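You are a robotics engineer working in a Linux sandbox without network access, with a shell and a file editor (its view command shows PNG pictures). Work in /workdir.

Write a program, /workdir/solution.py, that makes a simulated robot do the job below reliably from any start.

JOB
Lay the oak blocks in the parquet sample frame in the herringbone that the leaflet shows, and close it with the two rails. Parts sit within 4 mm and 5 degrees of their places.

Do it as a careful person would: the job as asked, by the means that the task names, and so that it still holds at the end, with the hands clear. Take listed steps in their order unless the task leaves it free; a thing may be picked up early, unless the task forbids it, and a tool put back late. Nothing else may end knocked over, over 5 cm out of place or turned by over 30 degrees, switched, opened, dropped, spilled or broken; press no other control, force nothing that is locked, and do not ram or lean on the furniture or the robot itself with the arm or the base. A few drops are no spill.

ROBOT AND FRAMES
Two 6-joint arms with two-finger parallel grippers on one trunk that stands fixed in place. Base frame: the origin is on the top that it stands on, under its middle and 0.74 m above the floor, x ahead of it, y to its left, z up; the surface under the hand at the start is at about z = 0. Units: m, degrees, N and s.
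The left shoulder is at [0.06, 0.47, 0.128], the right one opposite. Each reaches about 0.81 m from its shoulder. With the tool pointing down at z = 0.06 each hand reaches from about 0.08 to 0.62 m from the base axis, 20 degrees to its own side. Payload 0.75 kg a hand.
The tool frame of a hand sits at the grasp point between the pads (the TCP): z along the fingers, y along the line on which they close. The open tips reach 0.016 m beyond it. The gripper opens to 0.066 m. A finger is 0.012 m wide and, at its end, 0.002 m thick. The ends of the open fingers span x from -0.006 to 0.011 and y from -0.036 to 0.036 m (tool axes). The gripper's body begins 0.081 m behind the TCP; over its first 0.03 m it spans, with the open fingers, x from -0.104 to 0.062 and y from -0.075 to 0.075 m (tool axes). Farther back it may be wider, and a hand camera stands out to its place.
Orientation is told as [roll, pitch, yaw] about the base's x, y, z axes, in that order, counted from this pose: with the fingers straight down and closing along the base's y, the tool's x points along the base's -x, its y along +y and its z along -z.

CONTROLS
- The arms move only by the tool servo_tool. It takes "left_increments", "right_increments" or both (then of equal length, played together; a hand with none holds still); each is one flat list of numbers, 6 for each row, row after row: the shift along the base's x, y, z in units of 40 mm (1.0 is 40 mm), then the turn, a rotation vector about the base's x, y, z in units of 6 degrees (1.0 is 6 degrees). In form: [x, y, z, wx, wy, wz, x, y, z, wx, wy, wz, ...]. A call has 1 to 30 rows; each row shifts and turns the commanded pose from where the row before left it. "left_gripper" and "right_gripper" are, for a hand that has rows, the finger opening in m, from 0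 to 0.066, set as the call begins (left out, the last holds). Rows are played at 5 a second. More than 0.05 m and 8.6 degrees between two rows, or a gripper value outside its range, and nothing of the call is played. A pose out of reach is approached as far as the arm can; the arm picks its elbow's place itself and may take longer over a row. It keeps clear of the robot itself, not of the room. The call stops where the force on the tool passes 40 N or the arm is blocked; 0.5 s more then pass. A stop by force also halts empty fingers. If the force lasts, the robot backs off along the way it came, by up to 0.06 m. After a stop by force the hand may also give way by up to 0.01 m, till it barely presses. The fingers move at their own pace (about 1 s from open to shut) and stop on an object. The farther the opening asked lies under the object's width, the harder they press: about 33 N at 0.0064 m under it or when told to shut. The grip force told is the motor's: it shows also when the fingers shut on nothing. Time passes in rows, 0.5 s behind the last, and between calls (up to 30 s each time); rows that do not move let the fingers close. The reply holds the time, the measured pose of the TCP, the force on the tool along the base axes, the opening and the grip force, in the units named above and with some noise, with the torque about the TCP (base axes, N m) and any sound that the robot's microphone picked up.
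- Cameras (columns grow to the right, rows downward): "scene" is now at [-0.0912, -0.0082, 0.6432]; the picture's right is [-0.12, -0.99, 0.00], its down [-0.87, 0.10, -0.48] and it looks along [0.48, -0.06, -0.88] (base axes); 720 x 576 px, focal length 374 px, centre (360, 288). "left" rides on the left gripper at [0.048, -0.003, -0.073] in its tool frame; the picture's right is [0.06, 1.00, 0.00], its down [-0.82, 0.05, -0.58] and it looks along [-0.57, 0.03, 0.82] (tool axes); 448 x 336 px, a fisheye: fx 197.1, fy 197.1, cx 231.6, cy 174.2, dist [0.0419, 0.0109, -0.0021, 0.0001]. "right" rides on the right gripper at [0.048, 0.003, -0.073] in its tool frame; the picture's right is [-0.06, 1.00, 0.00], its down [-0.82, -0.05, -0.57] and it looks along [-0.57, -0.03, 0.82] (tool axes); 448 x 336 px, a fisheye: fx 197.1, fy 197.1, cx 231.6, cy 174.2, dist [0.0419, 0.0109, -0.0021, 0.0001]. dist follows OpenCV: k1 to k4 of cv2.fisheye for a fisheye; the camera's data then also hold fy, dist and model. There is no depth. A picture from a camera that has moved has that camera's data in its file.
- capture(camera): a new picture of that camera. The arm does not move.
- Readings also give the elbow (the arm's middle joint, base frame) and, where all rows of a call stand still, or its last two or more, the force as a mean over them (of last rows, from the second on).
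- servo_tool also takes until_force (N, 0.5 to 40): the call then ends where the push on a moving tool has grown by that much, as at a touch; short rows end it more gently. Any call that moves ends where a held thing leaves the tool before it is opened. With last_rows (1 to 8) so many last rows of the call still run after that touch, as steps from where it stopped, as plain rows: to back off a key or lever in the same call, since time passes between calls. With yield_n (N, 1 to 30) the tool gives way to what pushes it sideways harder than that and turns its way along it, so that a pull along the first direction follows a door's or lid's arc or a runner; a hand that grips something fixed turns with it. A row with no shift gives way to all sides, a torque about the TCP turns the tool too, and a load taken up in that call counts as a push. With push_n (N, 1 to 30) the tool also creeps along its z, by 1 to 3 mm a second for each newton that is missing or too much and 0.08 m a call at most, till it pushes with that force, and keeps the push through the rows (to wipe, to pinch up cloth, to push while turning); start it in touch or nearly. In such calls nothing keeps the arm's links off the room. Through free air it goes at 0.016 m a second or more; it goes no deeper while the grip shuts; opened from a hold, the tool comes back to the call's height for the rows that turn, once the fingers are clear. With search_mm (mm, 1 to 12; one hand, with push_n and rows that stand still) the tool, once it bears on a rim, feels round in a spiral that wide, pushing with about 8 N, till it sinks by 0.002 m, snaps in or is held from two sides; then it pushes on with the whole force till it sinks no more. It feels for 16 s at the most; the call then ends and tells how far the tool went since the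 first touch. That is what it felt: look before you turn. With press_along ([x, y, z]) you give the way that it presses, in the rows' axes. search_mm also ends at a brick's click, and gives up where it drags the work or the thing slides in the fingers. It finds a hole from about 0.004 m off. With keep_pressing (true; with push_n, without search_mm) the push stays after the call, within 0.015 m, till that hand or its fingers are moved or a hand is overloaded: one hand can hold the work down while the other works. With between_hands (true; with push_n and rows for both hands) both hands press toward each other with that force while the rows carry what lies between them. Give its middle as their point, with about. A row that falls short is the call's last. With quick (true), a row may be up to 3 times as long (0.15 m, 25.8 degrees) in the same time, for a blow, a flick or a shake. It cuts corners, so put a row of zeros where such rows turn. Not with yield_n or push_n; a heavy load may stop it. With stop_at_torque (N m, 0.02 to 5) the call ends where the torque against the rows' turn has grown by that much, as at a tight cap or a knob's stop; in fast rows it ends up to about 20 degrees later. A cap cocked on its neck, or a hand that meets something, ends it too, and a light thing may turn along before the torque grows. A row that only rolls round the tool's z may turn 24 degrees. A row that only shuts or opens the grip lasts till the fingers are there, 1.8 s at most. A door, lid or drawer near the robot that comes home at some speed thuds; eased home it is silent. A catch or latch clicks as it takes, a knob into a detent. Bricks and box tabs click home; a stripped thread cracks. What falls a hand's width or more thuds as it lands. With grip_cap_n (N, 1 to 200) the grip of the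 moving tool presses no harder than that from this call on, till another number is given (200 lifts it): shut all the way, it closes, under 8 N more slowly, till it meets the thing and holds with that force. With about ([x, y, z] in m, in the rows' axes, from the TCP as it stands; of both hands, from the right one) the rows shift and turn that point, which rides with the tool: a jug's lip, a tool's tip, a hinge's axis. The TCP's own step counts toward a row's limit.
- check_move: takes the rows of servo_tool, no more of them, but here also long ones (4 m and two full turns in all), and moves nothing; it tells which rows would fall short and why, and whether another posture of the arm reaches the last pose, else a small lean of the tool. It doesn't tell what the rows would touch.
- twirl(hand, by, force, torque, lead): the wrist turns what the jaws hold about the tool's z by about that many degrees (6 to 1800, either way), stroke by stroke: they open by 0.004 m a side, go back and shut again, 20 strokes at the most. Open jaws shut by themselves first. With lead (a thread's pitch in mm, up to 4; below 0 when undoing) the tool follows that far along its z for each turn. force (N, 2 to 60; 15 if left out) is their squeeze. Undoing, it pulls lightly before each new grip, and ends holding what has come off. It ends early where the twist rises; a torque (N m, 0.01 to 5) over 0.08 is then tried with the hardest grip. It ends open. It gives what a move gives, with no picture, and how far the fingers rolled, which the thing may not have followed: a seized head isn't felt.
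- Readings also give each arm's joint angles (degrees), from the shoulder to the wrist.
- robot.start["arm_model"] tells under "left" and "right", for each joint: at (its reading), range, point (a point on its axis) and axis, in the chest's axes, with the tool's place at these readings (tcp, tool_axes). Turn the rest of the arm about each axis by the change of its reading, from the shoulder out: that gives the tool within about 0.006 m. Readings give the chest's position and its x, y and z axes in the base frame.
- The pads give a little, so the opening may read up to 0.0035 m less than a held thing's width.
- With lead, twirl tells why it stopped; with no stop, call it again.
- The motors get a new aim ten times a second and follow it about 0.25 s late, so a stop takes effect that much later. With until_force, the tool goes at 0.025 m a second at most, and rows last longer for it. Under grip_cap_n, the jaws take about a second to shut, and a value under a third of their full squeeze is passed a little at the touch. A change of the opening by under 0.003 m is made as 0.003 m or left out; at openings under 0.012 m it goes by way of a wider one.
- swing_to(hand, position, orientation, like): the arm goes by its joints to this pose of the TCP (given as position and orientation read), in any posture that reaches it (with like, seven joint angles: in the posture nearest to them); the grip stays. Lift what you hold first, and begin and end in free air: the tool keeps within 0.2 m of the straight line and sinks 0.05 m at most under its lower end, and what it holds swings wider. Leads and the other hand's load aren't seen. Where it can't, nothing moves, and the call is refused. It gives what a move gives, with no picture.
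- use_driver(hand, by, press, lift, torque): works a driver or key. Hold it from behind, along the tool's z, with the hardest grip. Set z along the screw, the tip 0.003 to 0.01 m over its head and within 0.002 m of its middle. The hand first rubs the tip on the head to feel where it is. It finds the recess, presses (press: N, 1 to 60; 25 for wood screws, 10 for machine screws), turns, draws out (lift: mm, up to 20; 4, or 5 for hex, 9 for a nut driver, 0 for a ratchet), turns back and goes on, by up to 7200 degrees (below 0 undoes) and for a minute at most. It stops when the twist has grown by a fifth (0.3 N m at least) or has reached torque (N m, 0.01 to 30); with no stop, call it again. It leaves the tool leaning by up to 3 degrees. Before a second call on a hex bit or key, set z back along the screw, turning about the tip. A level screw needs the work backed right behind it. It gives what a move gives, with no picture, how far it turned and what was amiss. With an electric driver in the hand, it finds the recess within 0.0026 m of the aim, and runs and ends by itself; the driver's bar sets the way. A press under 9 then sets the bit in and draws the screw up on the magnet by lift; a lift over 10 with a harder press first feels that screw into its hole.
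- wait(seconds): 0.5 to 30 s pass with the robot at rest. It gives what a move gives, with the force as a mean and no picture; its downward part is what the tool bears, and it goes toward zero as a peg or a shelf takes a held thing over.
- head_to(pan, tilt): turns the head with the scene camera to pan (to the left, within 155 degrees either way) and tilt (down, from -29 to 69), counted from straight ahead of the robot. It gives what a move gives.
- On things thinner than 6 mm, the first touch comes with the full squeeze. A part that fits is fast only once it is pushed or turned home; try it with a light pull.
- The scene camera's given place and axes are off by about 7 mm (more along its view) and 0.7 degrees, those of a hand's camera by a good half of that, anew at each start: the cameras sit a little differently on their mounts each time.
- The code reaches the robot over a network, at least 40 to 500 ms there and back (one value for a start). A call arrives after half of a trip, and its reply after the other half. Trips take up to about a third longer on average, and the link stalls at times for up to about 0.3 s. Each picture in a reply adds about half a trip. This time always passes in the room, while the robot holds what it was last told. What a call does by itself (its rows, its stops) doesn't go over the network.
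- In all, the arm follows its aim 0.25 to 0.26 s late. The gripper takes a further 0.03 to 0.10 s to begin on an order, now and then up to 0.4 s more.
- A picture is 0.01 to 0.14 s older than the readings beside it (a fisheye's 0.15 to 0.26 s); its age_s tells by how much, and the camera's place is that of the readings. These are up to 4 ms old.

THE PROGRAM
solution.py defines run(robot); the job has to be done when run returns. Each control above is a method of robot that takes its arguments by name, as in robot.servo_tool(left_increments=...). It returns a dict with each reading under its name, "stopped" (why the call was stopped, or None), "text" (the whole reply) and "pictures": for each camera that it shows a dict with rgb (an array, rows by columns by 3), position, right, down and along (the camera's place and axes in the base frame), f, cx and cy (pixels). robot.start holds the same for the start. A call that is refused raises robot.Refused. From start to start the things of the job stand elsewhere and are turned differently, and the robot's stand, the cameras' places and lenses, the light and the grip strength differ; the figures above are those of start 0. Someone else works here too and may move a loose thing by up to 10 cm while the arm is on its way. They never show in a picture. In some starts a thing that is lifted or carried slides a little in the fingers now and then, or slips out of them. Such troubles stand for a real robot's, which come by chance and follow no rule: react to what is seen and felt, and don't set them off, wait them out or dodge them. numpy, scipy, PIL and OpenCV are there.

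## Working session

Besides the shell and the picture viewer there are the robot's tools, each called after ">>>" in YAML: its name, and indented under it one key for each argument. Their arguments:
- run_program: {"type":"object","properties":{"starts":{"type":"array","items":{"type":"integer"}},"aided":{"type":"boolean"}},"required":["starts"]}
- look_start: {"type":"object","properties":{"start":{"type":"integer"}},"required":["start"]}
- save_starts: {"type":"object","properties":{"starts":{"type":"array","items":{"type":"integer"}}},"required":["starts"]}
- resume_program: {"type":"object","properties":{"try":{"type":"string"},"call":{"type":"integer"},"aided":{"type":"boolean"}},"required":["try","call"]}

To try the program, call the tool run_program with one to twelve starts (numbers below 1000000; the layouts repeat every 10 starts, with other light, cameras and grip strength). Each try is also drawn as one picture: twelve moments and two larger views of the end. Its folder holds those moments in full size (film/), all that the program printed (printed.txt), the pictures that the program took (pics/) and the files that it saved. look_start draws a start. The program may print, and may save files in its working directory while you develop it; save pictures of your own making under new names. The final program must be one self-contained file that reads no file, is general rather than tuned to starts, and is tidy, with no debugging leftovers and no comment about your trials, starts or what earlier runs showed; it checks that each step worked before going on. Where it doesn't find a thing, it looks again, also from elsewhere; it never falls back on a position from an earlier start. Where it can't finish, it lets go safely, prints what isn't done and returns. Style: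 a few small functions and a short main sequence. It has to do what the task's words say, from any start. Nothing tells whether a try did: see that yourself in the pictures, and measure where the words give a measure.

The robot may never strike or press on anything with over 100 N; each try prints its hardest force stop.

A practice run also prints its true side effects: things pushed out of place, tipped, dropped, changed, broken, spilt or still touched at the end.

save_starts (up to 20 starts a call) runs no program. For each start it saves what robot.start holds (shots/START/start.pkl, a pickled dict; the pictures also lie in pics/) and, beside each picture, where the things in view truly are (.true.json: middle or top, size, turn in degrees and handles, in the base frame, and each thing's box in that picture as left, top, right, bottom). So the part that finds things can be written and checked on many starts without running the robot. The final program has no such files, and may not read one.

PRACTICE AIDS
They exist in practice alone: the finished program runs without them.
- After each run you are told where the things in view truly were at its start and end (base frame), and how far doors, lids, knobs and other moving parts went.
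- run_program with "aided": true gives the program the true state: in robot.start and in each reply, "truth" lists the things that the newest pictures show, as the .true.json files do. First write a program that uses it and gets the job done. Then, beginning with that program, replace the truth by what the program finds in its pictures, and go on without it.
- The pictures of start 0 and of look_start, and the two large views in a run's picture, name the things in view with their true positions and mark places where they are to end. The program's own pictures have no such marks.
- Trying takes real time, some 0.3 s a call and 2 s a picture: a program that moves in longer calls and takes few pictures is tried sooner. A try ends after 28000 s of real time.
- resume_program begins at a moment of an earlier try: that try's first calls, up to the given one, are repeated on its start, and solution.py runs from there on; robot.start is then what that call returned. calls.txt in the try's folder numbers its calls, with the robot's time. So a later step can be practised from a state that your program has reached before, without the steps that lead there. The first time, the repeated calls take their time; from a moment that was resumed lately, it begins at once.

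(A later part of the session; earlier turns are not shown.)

```bash
cd /workdir; grep -v "^CHECK" runs/037*/dev.txt | sed 's/corr \[[^]]*\]//; s/ [0-9.]*s$//; s/.stops so far[^,]*, the hardest at 52 N., //' | cut -c1-150 | sed -n '18,130p'
```

```text
Trying again: a long light block is no longer where it was.
84 look12 l  sup 0.91/47  load 80/84+17/17 [13.4 -0.  14.2  0.2 -3.5 -0.2] est-true [-0.3 -0.9  0.1 -0.5] tilt 176
97 look13 r FAIL sup 0.71/294  long light block 64/64+20/20 est-true [-0.3  0.6  0.   0.1] tilt 180
101 look14 l FAIL sup 0.89/516  long light block 67/67+21/21 est-true [-0.8  0.5  0.  -0.6]
107 look15 r  sup 0.91/439  long dark block 90/90+28/28 est-true [ 1.1 -0.5  0.  -0. ]
   # 112 ['stopped in row 5 (right hand): the held thing left the tool; the commanded pose is now the measured one']
Trying again: the long dark block slipped out of the right hand.
131 look16 l  sup 0.97/422  long light block 95/98+30/30 est-true [-0.4 -0.1  0.   0.1] tilt 180
134 look17 l FAIL sup 0.90/605  long light block 97/97+30/30 est-true [-0.6  0.6  0.  -0.4]
139 look18 r  sup 0.97/496  long dark block 59/59+38/38 est-true [ 0.4 -1.5  0.   0.3]
143 look19 l FAIL sup 0.78/331  long light block 8/47+4/12 est-true [200.  186.7   0.  -21.4] TRUE-PLACE [5.  6.5 0.  0. ]
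148 look20 r FAIL sup 0.73/488  long light block 32/68+0/30 est-true [ 36.4 -48.6   0.   -0.1] TRUE-PLACE [5.  6.5 0.  0. ]
153 look21 l FAIL sup 0.88/541  long dark block 82/92+16/17 est-true [ 0.3 -0.2  0.  -0. ] TRUE-PLACE [ -1.  -29.6   0.   -2. ]
159 look22 r FAIL sup 0.88/500  long dark block 28/62+12/25 est-true [ 1.2 -1.6 12.   0.3]
164 look23 l FAIL sup 0.83/300  long dark block 15/34+5/12 est-true [206.   97.7   0.  -19.4] TRUE-PLACE [ -1.  -29.6   0.   -2. ]
167 look24 l FAIL sup 0.85/313  long light block 18/44+0/10 est-true [232.  182.9   0.  -21.4] TRUE-PLACE [5.  6.5 0.  0. ]
170 look25 l FAIL sup 0.83/314  long dark block 8/32+0/10 est-true [238.   93.9   0.  -19.4] TRUE-PLACE [ -1.  -29.6   0.   -2. ]
173 look26 l FAIL sup 0.81/382  long light block 1/41+0/23 est-true [239.9 210.9   0.    9.3] TRUE-PLACE [5.  6.5 0.  0. ]
176 look27 l FAIL sup 0.84/379  long dark block 2/40+4/21 est-true [245.9 121.9   0.   11.3] TRUE-PLACE [ -1.  -29.6   0.   -2. ]
181 look28 r  sup 0.91/445  long dark block 93/93+14/17 est-true [ 0.6 -1.2  0.   0.3]
188 look29 r  sup 0.87/208  load 83/85+16/16 [13.5 -1.7 11.7 -0.1  0.1  0. ] est-true [ 1.2 -1.5 -0.1  0.2]
   # 189 ['stopped in row 9 (right hand): the held thing left the tool; the commanded pose is now the measured one']
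Trying again: the long dark block slipped out of the right hand.
208 look30 l  sup 0.98/486  long light block 68/68+21/21 est-true [-0.7  0.8  0.  -0.6]
212 look31 r  sup 0.98/575  long dark block 92/92+28/28 est-true [ 0.1 -1.   0.  -0.4]
216 look32 l  sup 0.95/456  short dark block 44/44+41/41 est-true [-0.1  2.7  0.  -0.2] tilt 180
219 look33 l  sup 0.96/286  square dark block 24/24+36/36 est-true [0.9 1.8 0.  0. ]
223 look34 r  sup 0.97/569  long light block 33/33+34/39 TILT 37 EDGE est-true [  25.  -299.7    2.2    2.7] TRUE-PLACE [5.  6.5 0.  0. ]
226 look35 r  sup 0.92/576  long dark block 62/75+15/35 TILT 29 EDGE est-true [ 8.4 -5.9 49.9  1.2]
230 look36 r FAIL sup 0.87/652  long dark block 30/46+16/34 TILT 29 EDGE est-true [ 8.4 -5.9 49.9  1.2]
Trying again: the right camera does not show the long dark block.
246 look37 r  sup 0.91/540  long light block 22/22+30/32 TILT 45 EDGE est-true [  23.8 -299.8   -8.3    3.1] TRUE-PLACE [5.  6.5 0.  0. ]
249 look38 r FAIL sup 0.83/571  long dark block 32/59+0/27 TILT 29 EDGE est-true [ 8.4 -5.9 49.9  1.2]
252 look39 r FAIL sup 0.86/560  long dark block 49/62+8/30 TILT 39 EDGE est-true [12.5 -6.4 37.   3. ]
255 look40 r  sup 0.91/506  long dark block 41/41+18/26 TILT 42 EDGE est-true [ 2.8 -2.2 14.9  0.4]
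259 look41 r  sup 0.90/613  long dark block 28/31+16/30 TILT 51 EDGE est-true [ 4.1 -3.1 11.8  5.3]
263 look42 r  sup 0.88/598  long dark block 34/42+11/23 TILT 54 EDGE est-true [-1.3 -2.8 10.8  3.8]
267 look43 r FAIL sup 0.83/483  long dark block 14/18+4/7 TILT 51 EDGE est-true [ 1.1  0.4  7.5 -0.3]
Trying again: a long light block is no longer where it was.
284 look44 r  sup 0.96/420  long light block 10/10+14/18 TILT 43 EDGE est-true [  22.9 -299.7  -11.6    2.4] TRUE-PLACE [5.  6.5 0.  0. ]
287 look45 r  sup 0.93/440  long dark block 64/71+20/35 TILT 27 EDGE est-true [ 1.9 -3.  31.2 -0.2]
291 look46 r FAIL sup 0.77/461  long dark block 62/112+19/34 TILT 27 EDGE est-true [ 1.9 -3.  31.2 -0.2]
Trying again: the right camera does not show the long dark block.
308 look47 r  sup 0.96/558  long dark block 63/64+10/24 TILT 34 EDGE est-true [ 3.5 -1.5 28.4  0. ]
311 look48 r  sup 0.89/617  long dark block 58/65+19/34 TILT 47 EDGE est-true [ 4.8 -7.  24.9  2.1]
315 look49 r FAIL sup 0.91/618  long dark block 67/75+7/28 TILT 47 EDGE est-true [ 4.8 -7.  24.9  2.1]
Trying again: the right camera does not show the long dark block.
331 look50 r  sup 0.89/540  long dark block 57/62+18/32 TILT 40 EDGE est-true [ 5.2 -3.1 25.8  1.3]
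335 look51 r  sup 0.90/605  long dark block 65/71+16/32 TILT 50 EDGE est-true [ 4.5 -7.4 23.   2.3]
339 look52 r  sup 0.90/620  long dark block 63/68+13/34 TILT 54 EDGE est-true [ 5.6 -8.5 20.   3.8]
Trying again: the fingers did not close on the long dark block.
361 look53 r  sup 0.92/452  long dark block 57/64+34/48 TILT 27 EDGE est-true [ 0.   0.7 27.3  0. ]
Trying again: the long dark block could not be gripped where it lay.
380 look54 r  sup 0.96/558  long dark block 56/59+20/30 TILT 31 EDGE est-true [ 3.5 -2.1 35.4  0.9]
383 look55 r FAIL sup 0.87/639  long dark block 31/50+16/34 TILT 31 EDGE est-true [ 3.5 -2.1 35.4  0.9]
Trying again: the right camera does not show the long dark block.
399 look56 r FAIL sup 0.80/549  long dark block 0/36+4/27 est-true [-6.3  7.1 12.   1.8]
402 look57 r FAIL sup 0.89/554  long dark block 47/59+4/14 TILT 38 EDGE est-true [13.3 -6.8 36.1 -0.1]
405 look58 r  sup 0.88/529  long dark block 33/37+17/30 TILT 42 EDGE est-true [ 5.3 -3.1 20.7  2.4]
409 look59 r  sup 0.89/639  long dark block 29/34+15/33 TILT 50 EDGE est-true [ 6.6 -6.3 17.9  6.1]
412 look60 r  sup 0.91/594  long dark block 56/60+13/32 TILT 54 EDGE est-true [ 4.3 -7.4 18.3  4.5]
Trying again: the fingers did not close on the long dark block.
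434 look61 r  sup 0.95/419  long light block 19/19+13/15 TILT 40 EDGE est-true [  22.9 -295.   -15.1    2.6] TRUE-PLACE [5.  6.5 0.  0. ]
437 look62 r  sup 0.92/444  long dark block 50/56+19/32 TILT 27 EDGE est-true [ 1.7 -3.4 26.5  1. ]
441 look63 r FAIL sup 0.72/441  long dark block 35/83+6/12 TILT 27 EDGE est-true [ 1.7 -3.4 26.5  1. ]
Trying again: the right camera does not show the long dark block.
457 look64 r  sup 0.96/559  long dark block 64/66+19/29 TILT 34 EDGE est-true [ 2.8 -1.8 28.5  0.8]
460 look65 r FAIL sup 0.89/641  long dark block 67/74+11/32 TILT 34 EDGE est-true [ 2.8 -1.8 28.5  0.8]
Trying again: the right camera does not show the long dark block.
476 look66 r FAIL sup 0.77/562  long dark block 1/69+5/26 est-true [-6.3  5.1 12.   2.8]
479 look67 r FAIL sup 0.87/556  long dark block 62/69+2/21 TILT 47 est-true [ 7.9 -3.2 23.1  0.8]
482 look68 r FAIL sup 0.88/430  long dark block 0/0+0/0 est-true [-0.3 -1.5  0.   0.6]
486 look69 l FAIL sup 0.90/513  long dark block 10/31+0/10 est-true [206.   97.7   0.  -19.4] TRUE-PLACE [ -1.  -29.6   0.   -2. ]
489 look70 l FAIL sup 0.89/516  long dark block 2/21+0/10 est-true [238.   89.9   0.  -19.4] TRUE-PLACE [ -1.  -29.6   0.   -2. ]
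493 look71 r  sup 0.96/346  long dark block 91/91+16/16 est-true [-0.5 -1.4  0.   0.3]
500 look72 r  sup 0.98/134  load 89/93+40/40 [ 2.6  1.1 11.6  0.1 -0.3 -0.1] est-true [ 0.3 -1.   0.6 -0.3] tilt 1
503 look73 r  sup 0.91/256  load 90/92+31/31 [ 2.7  0.9 11.6  0.2 -0.2 -0.1] est-true [-0.8 -1.2  0.8  0.1] tilt 1
511 look74 r  sup 0.92/436  long dark block 94/94+28/28 est-true [-0.4 -1.4  0.  -0.1]
518 look75 r  sup 0.97/242  load 88/92+23/28 [ 4.   1.  10.9  0.  -0.2  0.2] est-true [-0.4 -1.6  0.4 -0.1]
521 look76 r  sup 0.97/245  load 88/91+23/28 [ 4.1  0.9 11.1  0.  -0.2  0.3] est-true [-0.  -0.9  0.7  0.4] tilt 1
529 look77 r  sup 0.96/375  long dark block 92/92+28/28 est-true [-0.3 -1.5  0.   0.4]
536 look78 r  sup 0.97/190  load 89/93+40/40 [ 2.7  0.9 11.  -0.   0.1  0. ] est-true [-0.1 -1.6  0.6  0.4]
539 look79 r  sup 0.97/252  load 88/93+40/40 [ 2.6  1.  10.9 -0.1  0.2  0. ] est-true [-0.3 -1.4  1.   0.1]
Trying again: the long dark block could not be brought to its place.
562 look80 r  sup 0.97/462  long dark block 64/64+20/20 est-true [ 0.6 -1.6  0.   0.4]
565 look81 r  sup 0.97/490  long light block 19/19+22/26 TILT 43 EDGE est-true [  44.4 -297.8  -10.2    0.2] TRUE-PLACE [5.  6.5 0.  0. ]
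568 look82 r  sup 0.91/465  long dark block 62/71+36/51 TILT 27 EDGE est-true [ 0.  -0.4 34.5  0.6]
Trying again: the long dark block could not be gripped where it lay.
587 look83 r  sup 0.96/527  long dark block 58/58+18/27 TILT 55 est-true [ 3.6 -1.8 26.3  0.9]
590 look84 r  sup 0.89/610  long dark block 55/62+18/34 TILT 43 est-true [ 3.5 -8.  25.4  2.4]
594 look85 r  sup 0.91/621  long dark block 68/75+17/35 TILT 38 est-true [  5.3 -10.1  22.7   3.5]
Trying again: the fingers did not close on the long dark block.
616 look86 r  sup 0.89/498  long dark block 19/20+16/16 TILT 48 EDGE est-true [ 1.2 -0.9  6.4  1.3]
620 look87 r  sup 0.91/643  long dark block 21/26+15/29 TILT 53 EDGE est-true [-2.7  0.1  5.6  5. ]
Trying again: the fingers did not close on the long dark block.
642 look88 r  sup 0.97/493  long dark block 64/64+20/20 est-true [ 0.6 -1.4  0.  -0. ]
645 look89 r  sup 0.95/505  long light block 23/23+26/30 TILT 46 EDGE est-true [  45.4 -282.2   -9.9   -6.3] TRUE-PLACE [5.  6.5 0.  0. ]
648 look90 r  sup 0.92/502  long dark block 64/76+20/35 TILT 30 EDGE est-true [ 3.5 -4.1 40.9  0.4]
651 look91 r FAIL sup 0.85/613  long dark block 34/69+5/23 TILT 30 EDGE est-true [ 3.5 -4.1 40.9  0.4]
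Trying again: the right camera does not show the long dark block.
667 look92 r  sup 0.97/538  long dark block 58/58+18/24 TILT 52 est-true [ 3.5 -2.7 26.1  0.6]
670 look93 r  sup 0.88/586  long dark block 58/65+16/33 TILT 42 est-true [ 2.6 -8.9 25.1  2.1]
674 look94 r  sup 0.91/588  long dark block 64/71+16/33 TILT 37 est-true [  4.5 -10.7  21.9   3. ]
Trying again: the fingers did not close on the long dark block.
697 look95 r FAIL sup 0.77/563  long dark block 2/53+1/24 est-true [-7.3  4.1 12.  -0.4]
700 look96 r FAIL sup 0.83/574  long dark block 2/41+4/19 EDGE est-true [ 3.5 -4.1 10.8  0.4]
703 look97 r FAIL sup 0.79/575  long dark block 36/89+8/28 EDGE est-true [  4.5 -10.7  10.8   3. ]
707 look98 l FAIL sup 0.91/516  long dark block 10/32+0/10 est-true [206.   97.7   0.  -14.8] TRUE-PLACE [ -1.  -29.6   0.   -2. ]
710 look99 l FAIL sup 0.90/517  long dark block 1/21+0/10 est-true [238.   93.9   0.  -19.4] TRUE-PLACE [ -1.  -29.6   0.   -2. ]
715 look100 r  sup 0.93/344  long dark block 63/63+11/11 est-true [ 0.3 -1.4  0.  -0. ]
722 look101 r  sup 0.95/177  load 89/92+41/41 [ 2.6  1.  10.3  0.1  0.  -0. ] est-true [ 0.1 -1.8  1.   0.1]
726 look102 r FAIL sup 0.76/271  load 74/87+36/41 [ 2.2  1.  10.5  0.1 -0.  -0.2] est-true [-0.4 -1.3  1.6  0.4]
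734 look103 r  sup 0.97/477  long dark block 93/93+28/28 est-true [-0.4 -1.4  0.  -0.1]
```

View /workdir/runs/038_start179/film.png

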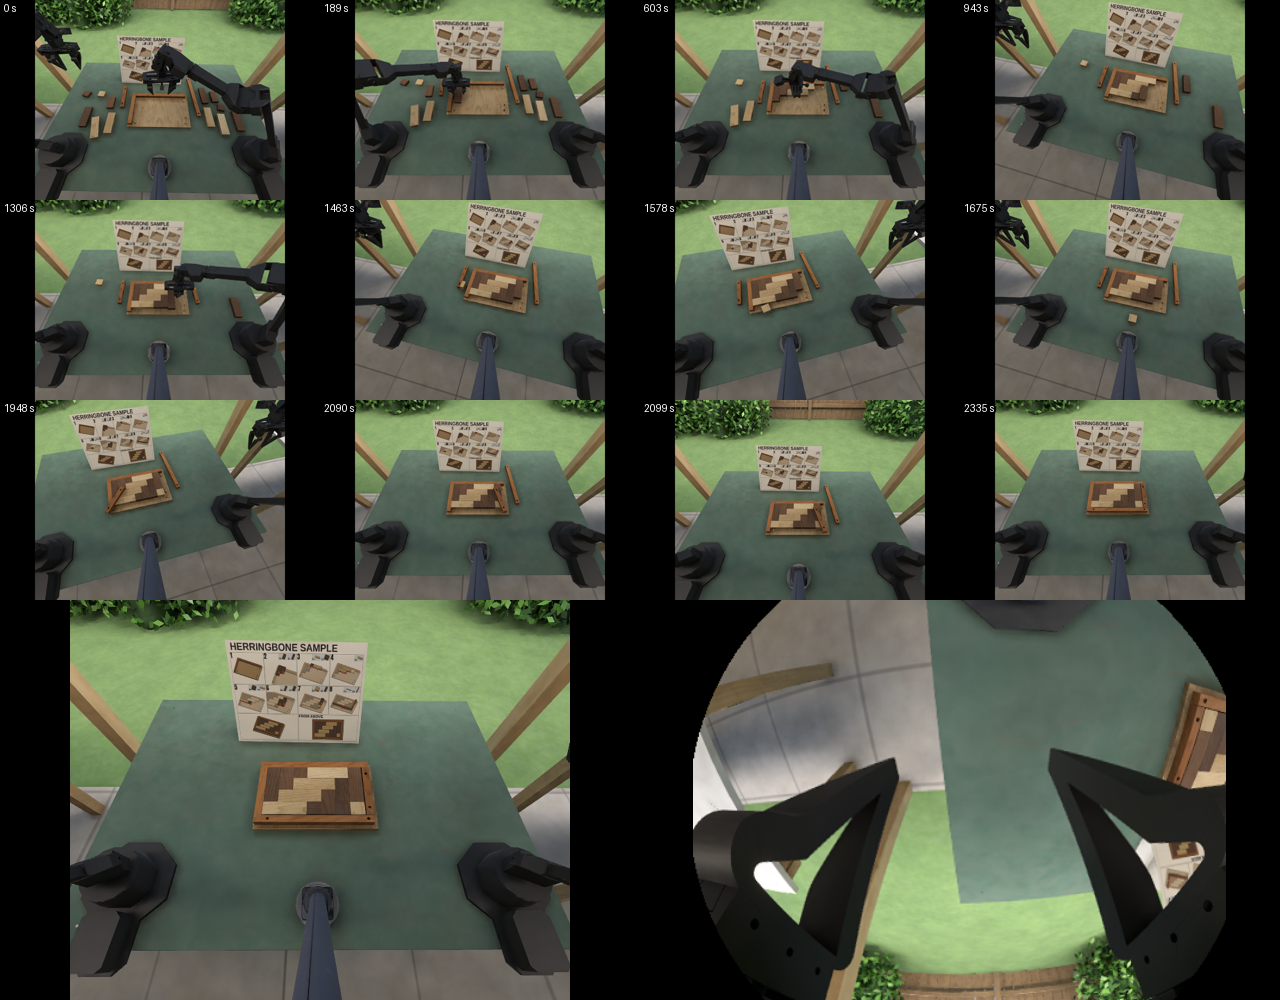

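```bash
cd /workdir && wc -l src/*.py && cat build.sh && cat src/f_bench.py
```

```text
  114 src/a_geom.py
   63 src/b_plan.py
  271 src/c_vision.py
  200 src/d_survey.py
  263 src/e_arm.py
  192 src/f_bench.py
  408 src/g_work.py
   92 src/h_main.py
 1603 total
#!/bin/bash
# build.sh final | dev [RUN/cpN.pkl [extra.py]]
cd /workdir
python - "$@" <<'P'
import sys,glob
s='\n\n'.join(open(f).read() for f in sorted(glob.glob('src/*.py')))
if sys.argv[1]!='final':
    s+='\nRESUME=%r\n'%(sys.argv[2] if len(sys.argv)>2 else None)+open('tmp/full.py').read()
    if len(sys.argv)>3: s+=open(sys.argv[3]).read()
open('solution.py','w').write(s)
P
python -m py_compile solution.py && wc -l solution.py
# ---------------------------------------------------------------- what is where

HEADROOM = 16 * MM
HEAD_POSES = [(0, 58), (-14, 62), (14, 62), (0, 50)]
SLIDES = [(0, 0.7, 0, 0), (0, 5, 24, 0.12)] + [(turn, 5, 24, 0.22) for turn in (-20, 20, -40, 40)]
CAMERA_SLACK = np.diag(np.repeat([0.4 * MM, 0.1 * DEG], 3) ** 2)
ARM_DRIFT = np.diag(np.r_[np.zeros(6), [0.3 * MM] * 3, np.zeros(3), [0.05 * DEG] * 6, np.zeros(12)] ** 2)


class Bench:
    """The two arms, and where the frame and the parts are as far as the cameras have told."""

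    def __init__(self, robot):
        self.robot, self.arms = robot, [Arm(robot, "left"), Arm(robot, "right")]
        self.frame, self.fixed, self.pegs, self.parts, self.laid = None, [], [], [], {}
        self.head, self.head_error, self.earlier = None, np.eye(4), None
        self.lost, self.failed_aims, self.setbacks = [], [], 0

    def in_frame(self, box):
        return box.at(self.frame @ box.T)

    def loose(self):
        return [part for part in self.parts if part not in self.laid.values()]

    def missing(self):
        kinds = list(PLACES)
        for part in self.parts:
            kinds.remove(next(kind for kind in kinds if alike(kind, part)))
        return kinds

    def forget(self, part):
        """Count the part as missing from now on, and remember where it was last."""
        self.parts.remove(part)
        self.laid = {kind: laid for kind, laid in self.laid.items() if laid is not part}
        self.lost.append(part.at(flat(*part.centre[:2], 0.02, yaw_of(part.T))))

    def others(self, part):
        return [box for box in self.fixed + self.parts if box is not part]

    def room(self, points, but=None):
        """The distance from each point to the nearest thing, up to 5 cm."""
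        middle = np.reshape(points, (-1, 3)).mean(0)
        extent = norm(points - middle).max() + 0.05
        near = [box for box in self.others(but) + self.pegs if box.distance(middle) < extent]
        return np.min([box.distance(points) for box in near] + [np.full(np.shape(points)[:-1], 0.05)], 0)

    def ceiling(self, but=None):
        """A height that clears everything on the table."""
        return max([FLOOR + THICK] + [box.corners()[:, 2].max() for box in self.others(but)]) + HEADROOM

    def travel(self, arm, goal, opening=None):
        """Take the hand to the goal over everything, clear of the leaflet and its own foot, with the other hand away."""
        for other in self.arms:
            if other is not arm and (other.side * other.tool[1, 3] < 0.42 or arm.side * goal[1, 3] < -0.1):
                self.park(other)
        here, there = (np.r_[tips_of(T), arm.roll(T) + arm.swing(T)] for T in (arm.tool, goal))
        height, farthest = self.ceiling(arm.load) + max(dip(arm.tool), dip(goal)), 0.36
        if arm.load:
            height -= min(arm.load.at(T @ arm.in_hand).corners()[:, 2].min() - tips_of(T)[2] for T in (arm.tool, GRIP))
            farthest = min(farthest, 0.43 - arm.load.size[0] / 2)
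        stops = []
        if norm(here[:2] - there[:2]) < 0.03 and abs(here[3] - there[3]) < 0.3:
            height = max(here[2], there[2])
        else:
            for x, y, z, yaw in np.linspace(here, there, 5):
                out = np.r_[min(x, farthest), y] - arm.shoulder[:2]
                stops.append(upright(*arm.shoulder[:2] + out * max(0.205 / norm(out), 1), max(z, height), yaw))
        start, end = (raised(T, max(height - tips_of(T)[2], 0)) for T in (arm.tool, goal))
        arm.move(start, *stops, end, opening=opening)
        if arm.miss(goal) > 5 * MM:
            arm.move(goal, speed=0.1)

    def park(self, arm):
        if arm.miss(arm.park) > 0.02:
            self.travel(arm, arm.park)

    def head_views(self):
        for head in HEAD_POSES:
            if head != self.head:
                self.head = head
                self.robot.head_to(pan=head[0], tilt=head[1])
            view = View(self.robot.capture(camera="scene")["pictures"]["scene"])
            view.T = view.T @ self.head_error
            yield view

    def locate(self):
        """Find the frame and the parts around it with the head camera, and how far that camera's given place is off."""
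        for view in self.head_views():
            maps = colour_maps(view)
            if (frame := find_frame(view, maps)) is not None:
                break
        else:
            raise Trouble("the frame is not to be seen")
        given, to_table = view.T, pose(-view.T[:3, 2] * frame[2, 3] / view.T[2, 2])
        view.T, self.fixed = to_table @ given, [box.at(to_table @ frame @ box.T) for box in FRAME]
        self.parts = find_on_table(view, maps, PLACES, self.fixed)
        for _ in range(2):
            freedoms = [Freedom([view], spread_of((0, 0, 7 * MM), (0.5 * DEG, 0.5 * DEG, 0)))]
            freedoms += [Freedom(group, sliding(10 * MM, 2 * DEG)) for group in [self.fixed] + [[p] for p in self.parts]]
            fit_edges(view, self.fixed + self.parts, [], freedoms)
        self.frame = self.fixed[0].T @ inv(FRAME[0].T)
        self.pegs = [self.in_frame(peg) for peg in PEGS]
        self.head_error, self.earlier = inv(given) @ view.T, overview(view)

    def survey(self):
        """Check on the loose parts, from ever other places while one is missing; gives guesses for those that stay so."""
        first = None
        for view in chain(self.head_views(), (arm.picture()[0] for arm in self.arms)):
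            maps = colour_maps(view)
            first = first or (view, maps)
            fit_edges(view, self.fixed + self.parts, [], [Freedom([view], spread_of(7 * MM, 0.7 * DEG))], 14)
            for part in self.loose():
                if table_shows(view, maps, part):
                    self.forget(part)
            self.parts += find_on_table(view, maps, self.missing(), self.fixed + self.parts)
            if not self.missing():
                self.earlier, self.lost = overview(first[0]), []
                return []
        spots = [kind.at(T) for kind in self.missing() for T in changed_spots(*first, self.earlier, kind)]
        spots.sort(key=lambda spot: min([1] + [norm(spot.centre - part.centre) for part in self.lost]))
        return spots[:1] + self.lost[-3:] + [spot for spot in spots[1:] if abs(spot.centre[1]) < 0.66]

    def look(self, arm, part=None, doubt=4 * MM, fallen=False):
        """Take a picture with the hand's camera; learn where the hand is, what it holds, and where the part is."""
        arm.doubt = arm.doubt + ARM_DRIFT
        view, rates = arm.picture()
        if arm.load:
            self.check_load(arm, view)
        prior = rates @ arm.doubt @ rates.T + CAMERA_SLACK
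        camera = Freedom([view], np.linalg.cholesky(prior))
        held = [arm.load] if arm.load else []
        others = [p for p in self.parts if p is not part and p is not arm.load and norm(p.centre - view.eye) < 0.35]
        freedoms = [Freedom([p], sliding(2 * MM, DEG) if p in self.loose() else sliding(0.4 * MM, 0.2 * DEG)) for p in others]
        boxes, focus = self.fixed + others, [part] if part else []
        reach = np.clip(3 * view.f[0] * np.sqrt(np.trace(prior[:3, :3]) / 0.15 ** 2 + np.trace(prior[3:, 3:])), 8, 44)
        tally = fit_edges(view, boxes, focus + held, [camera] + freedoms, reach)
        if part:
            if fallen and (found := find_fallen(view, part, boxes + self.pegs)):
                part.size, part.T = found.size, found.T
            part.T = levelled(part, boxes)
            freedoms.insert(0, Freedom([part], leeway(part, doubt)))
            fit_edges(view, [part], boxes, freedoms[:1], 0 if fallen else 30)
            tally = fit_edges(view, boxes + focus, held, [camera] + freedoms)
        if not part and sum(counts[:, 1].sum() for counts in tally.values()) < 40:
            return
        if support(tally) < 0.5 or part and not confirmed(tally, part):
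            for freedom in freedoms:
                freedom.set(0 * freedom.z)
            raise Trouble(f"the {arm.name} camera does not show {'the ' + name_of(part) if part else 'what it should'}")
        arm.learn(rates, prior, camera.step, camera.covariance)
        for other in others:
            if vanished(tally, other):
                self.forget(other)
                if other.centre[2] > FLOOR:
                    raise Trouble(f"a {name_of(other)} is no longer where it was")

    def check_load(self, arm, view):
        """Measure how the part sits in the fingers: about as before, unless a slide fits the picture clearly better."""
        part, tool, best = arm.load, arm.tool, 0.35
        before, fitted = tool @ arm.in_hand, None
        for turn, spread, reach, toll in SLIDES:
            if best > 1 - toll:
                break
            part.T = nudge(np.r_[0, 0, 0, turn * DEG * tool[:3, 1]], tips_of(tool)) @ before
            shifts, turns = MM * np.r_[spread, 0.4, min(spread, 2.5)], DEG * np.r_[0.4, spread, 0.4]
            freedom = Freedom([part], spread_of(shifts, turns, tool))
            tally = fit_edges(view, [part], self.others(part), [freedom], reach)
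            score = agreement(tally, part) - toll
            if score > best:
                best, fitted = score, part.T
        part.T = before if fitted is None else fitted
        arm.in_hand = inv(tool) @ part.T
        if fitted is None:
            raise Trouble(f"the {name_of(part)} does not sit in the fingers as it should")

    def calibrate(self, arm):
        """Look at the frame from several sides, to learn how far this arm's readings are off."""
        middle = self.fixed[0].centre + (-0.02, 0.07 * arm.side, 0)
        middle[1] = np.clip(middle[1], arm.shoulder[1] - 0.44, arm.shoulder[1] + 0.44)
        found, seen = False, 0
        for dx, height, yaw, lean in [(0, 0.16, 0, 0), (0, 0.07, 0, 0), (0, 0.1, -80, 0), (-0.02, 0.1, 50, 15),
                                      (-0.03, 0.12, -30, -15), (0, 0.06, -45, 0), (-0.03, 0.2, 20, 0)]:
            goal = upright(middle[0] + dx, middle[1], height, arm.side * yaw * DEG) @ pose(turn=(0, lean * DEG, 0))
            with suppress(Trouble):
                self.travel(arm, goal, OPEN)
                if not found and seen:
                    found = arm.measure_mount()
                self.look(arm)
                seen += 1
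            if found and seen > 4:
                return
        raise Trouble(f"the {arm.name} hand could not be measured against the frame")
```

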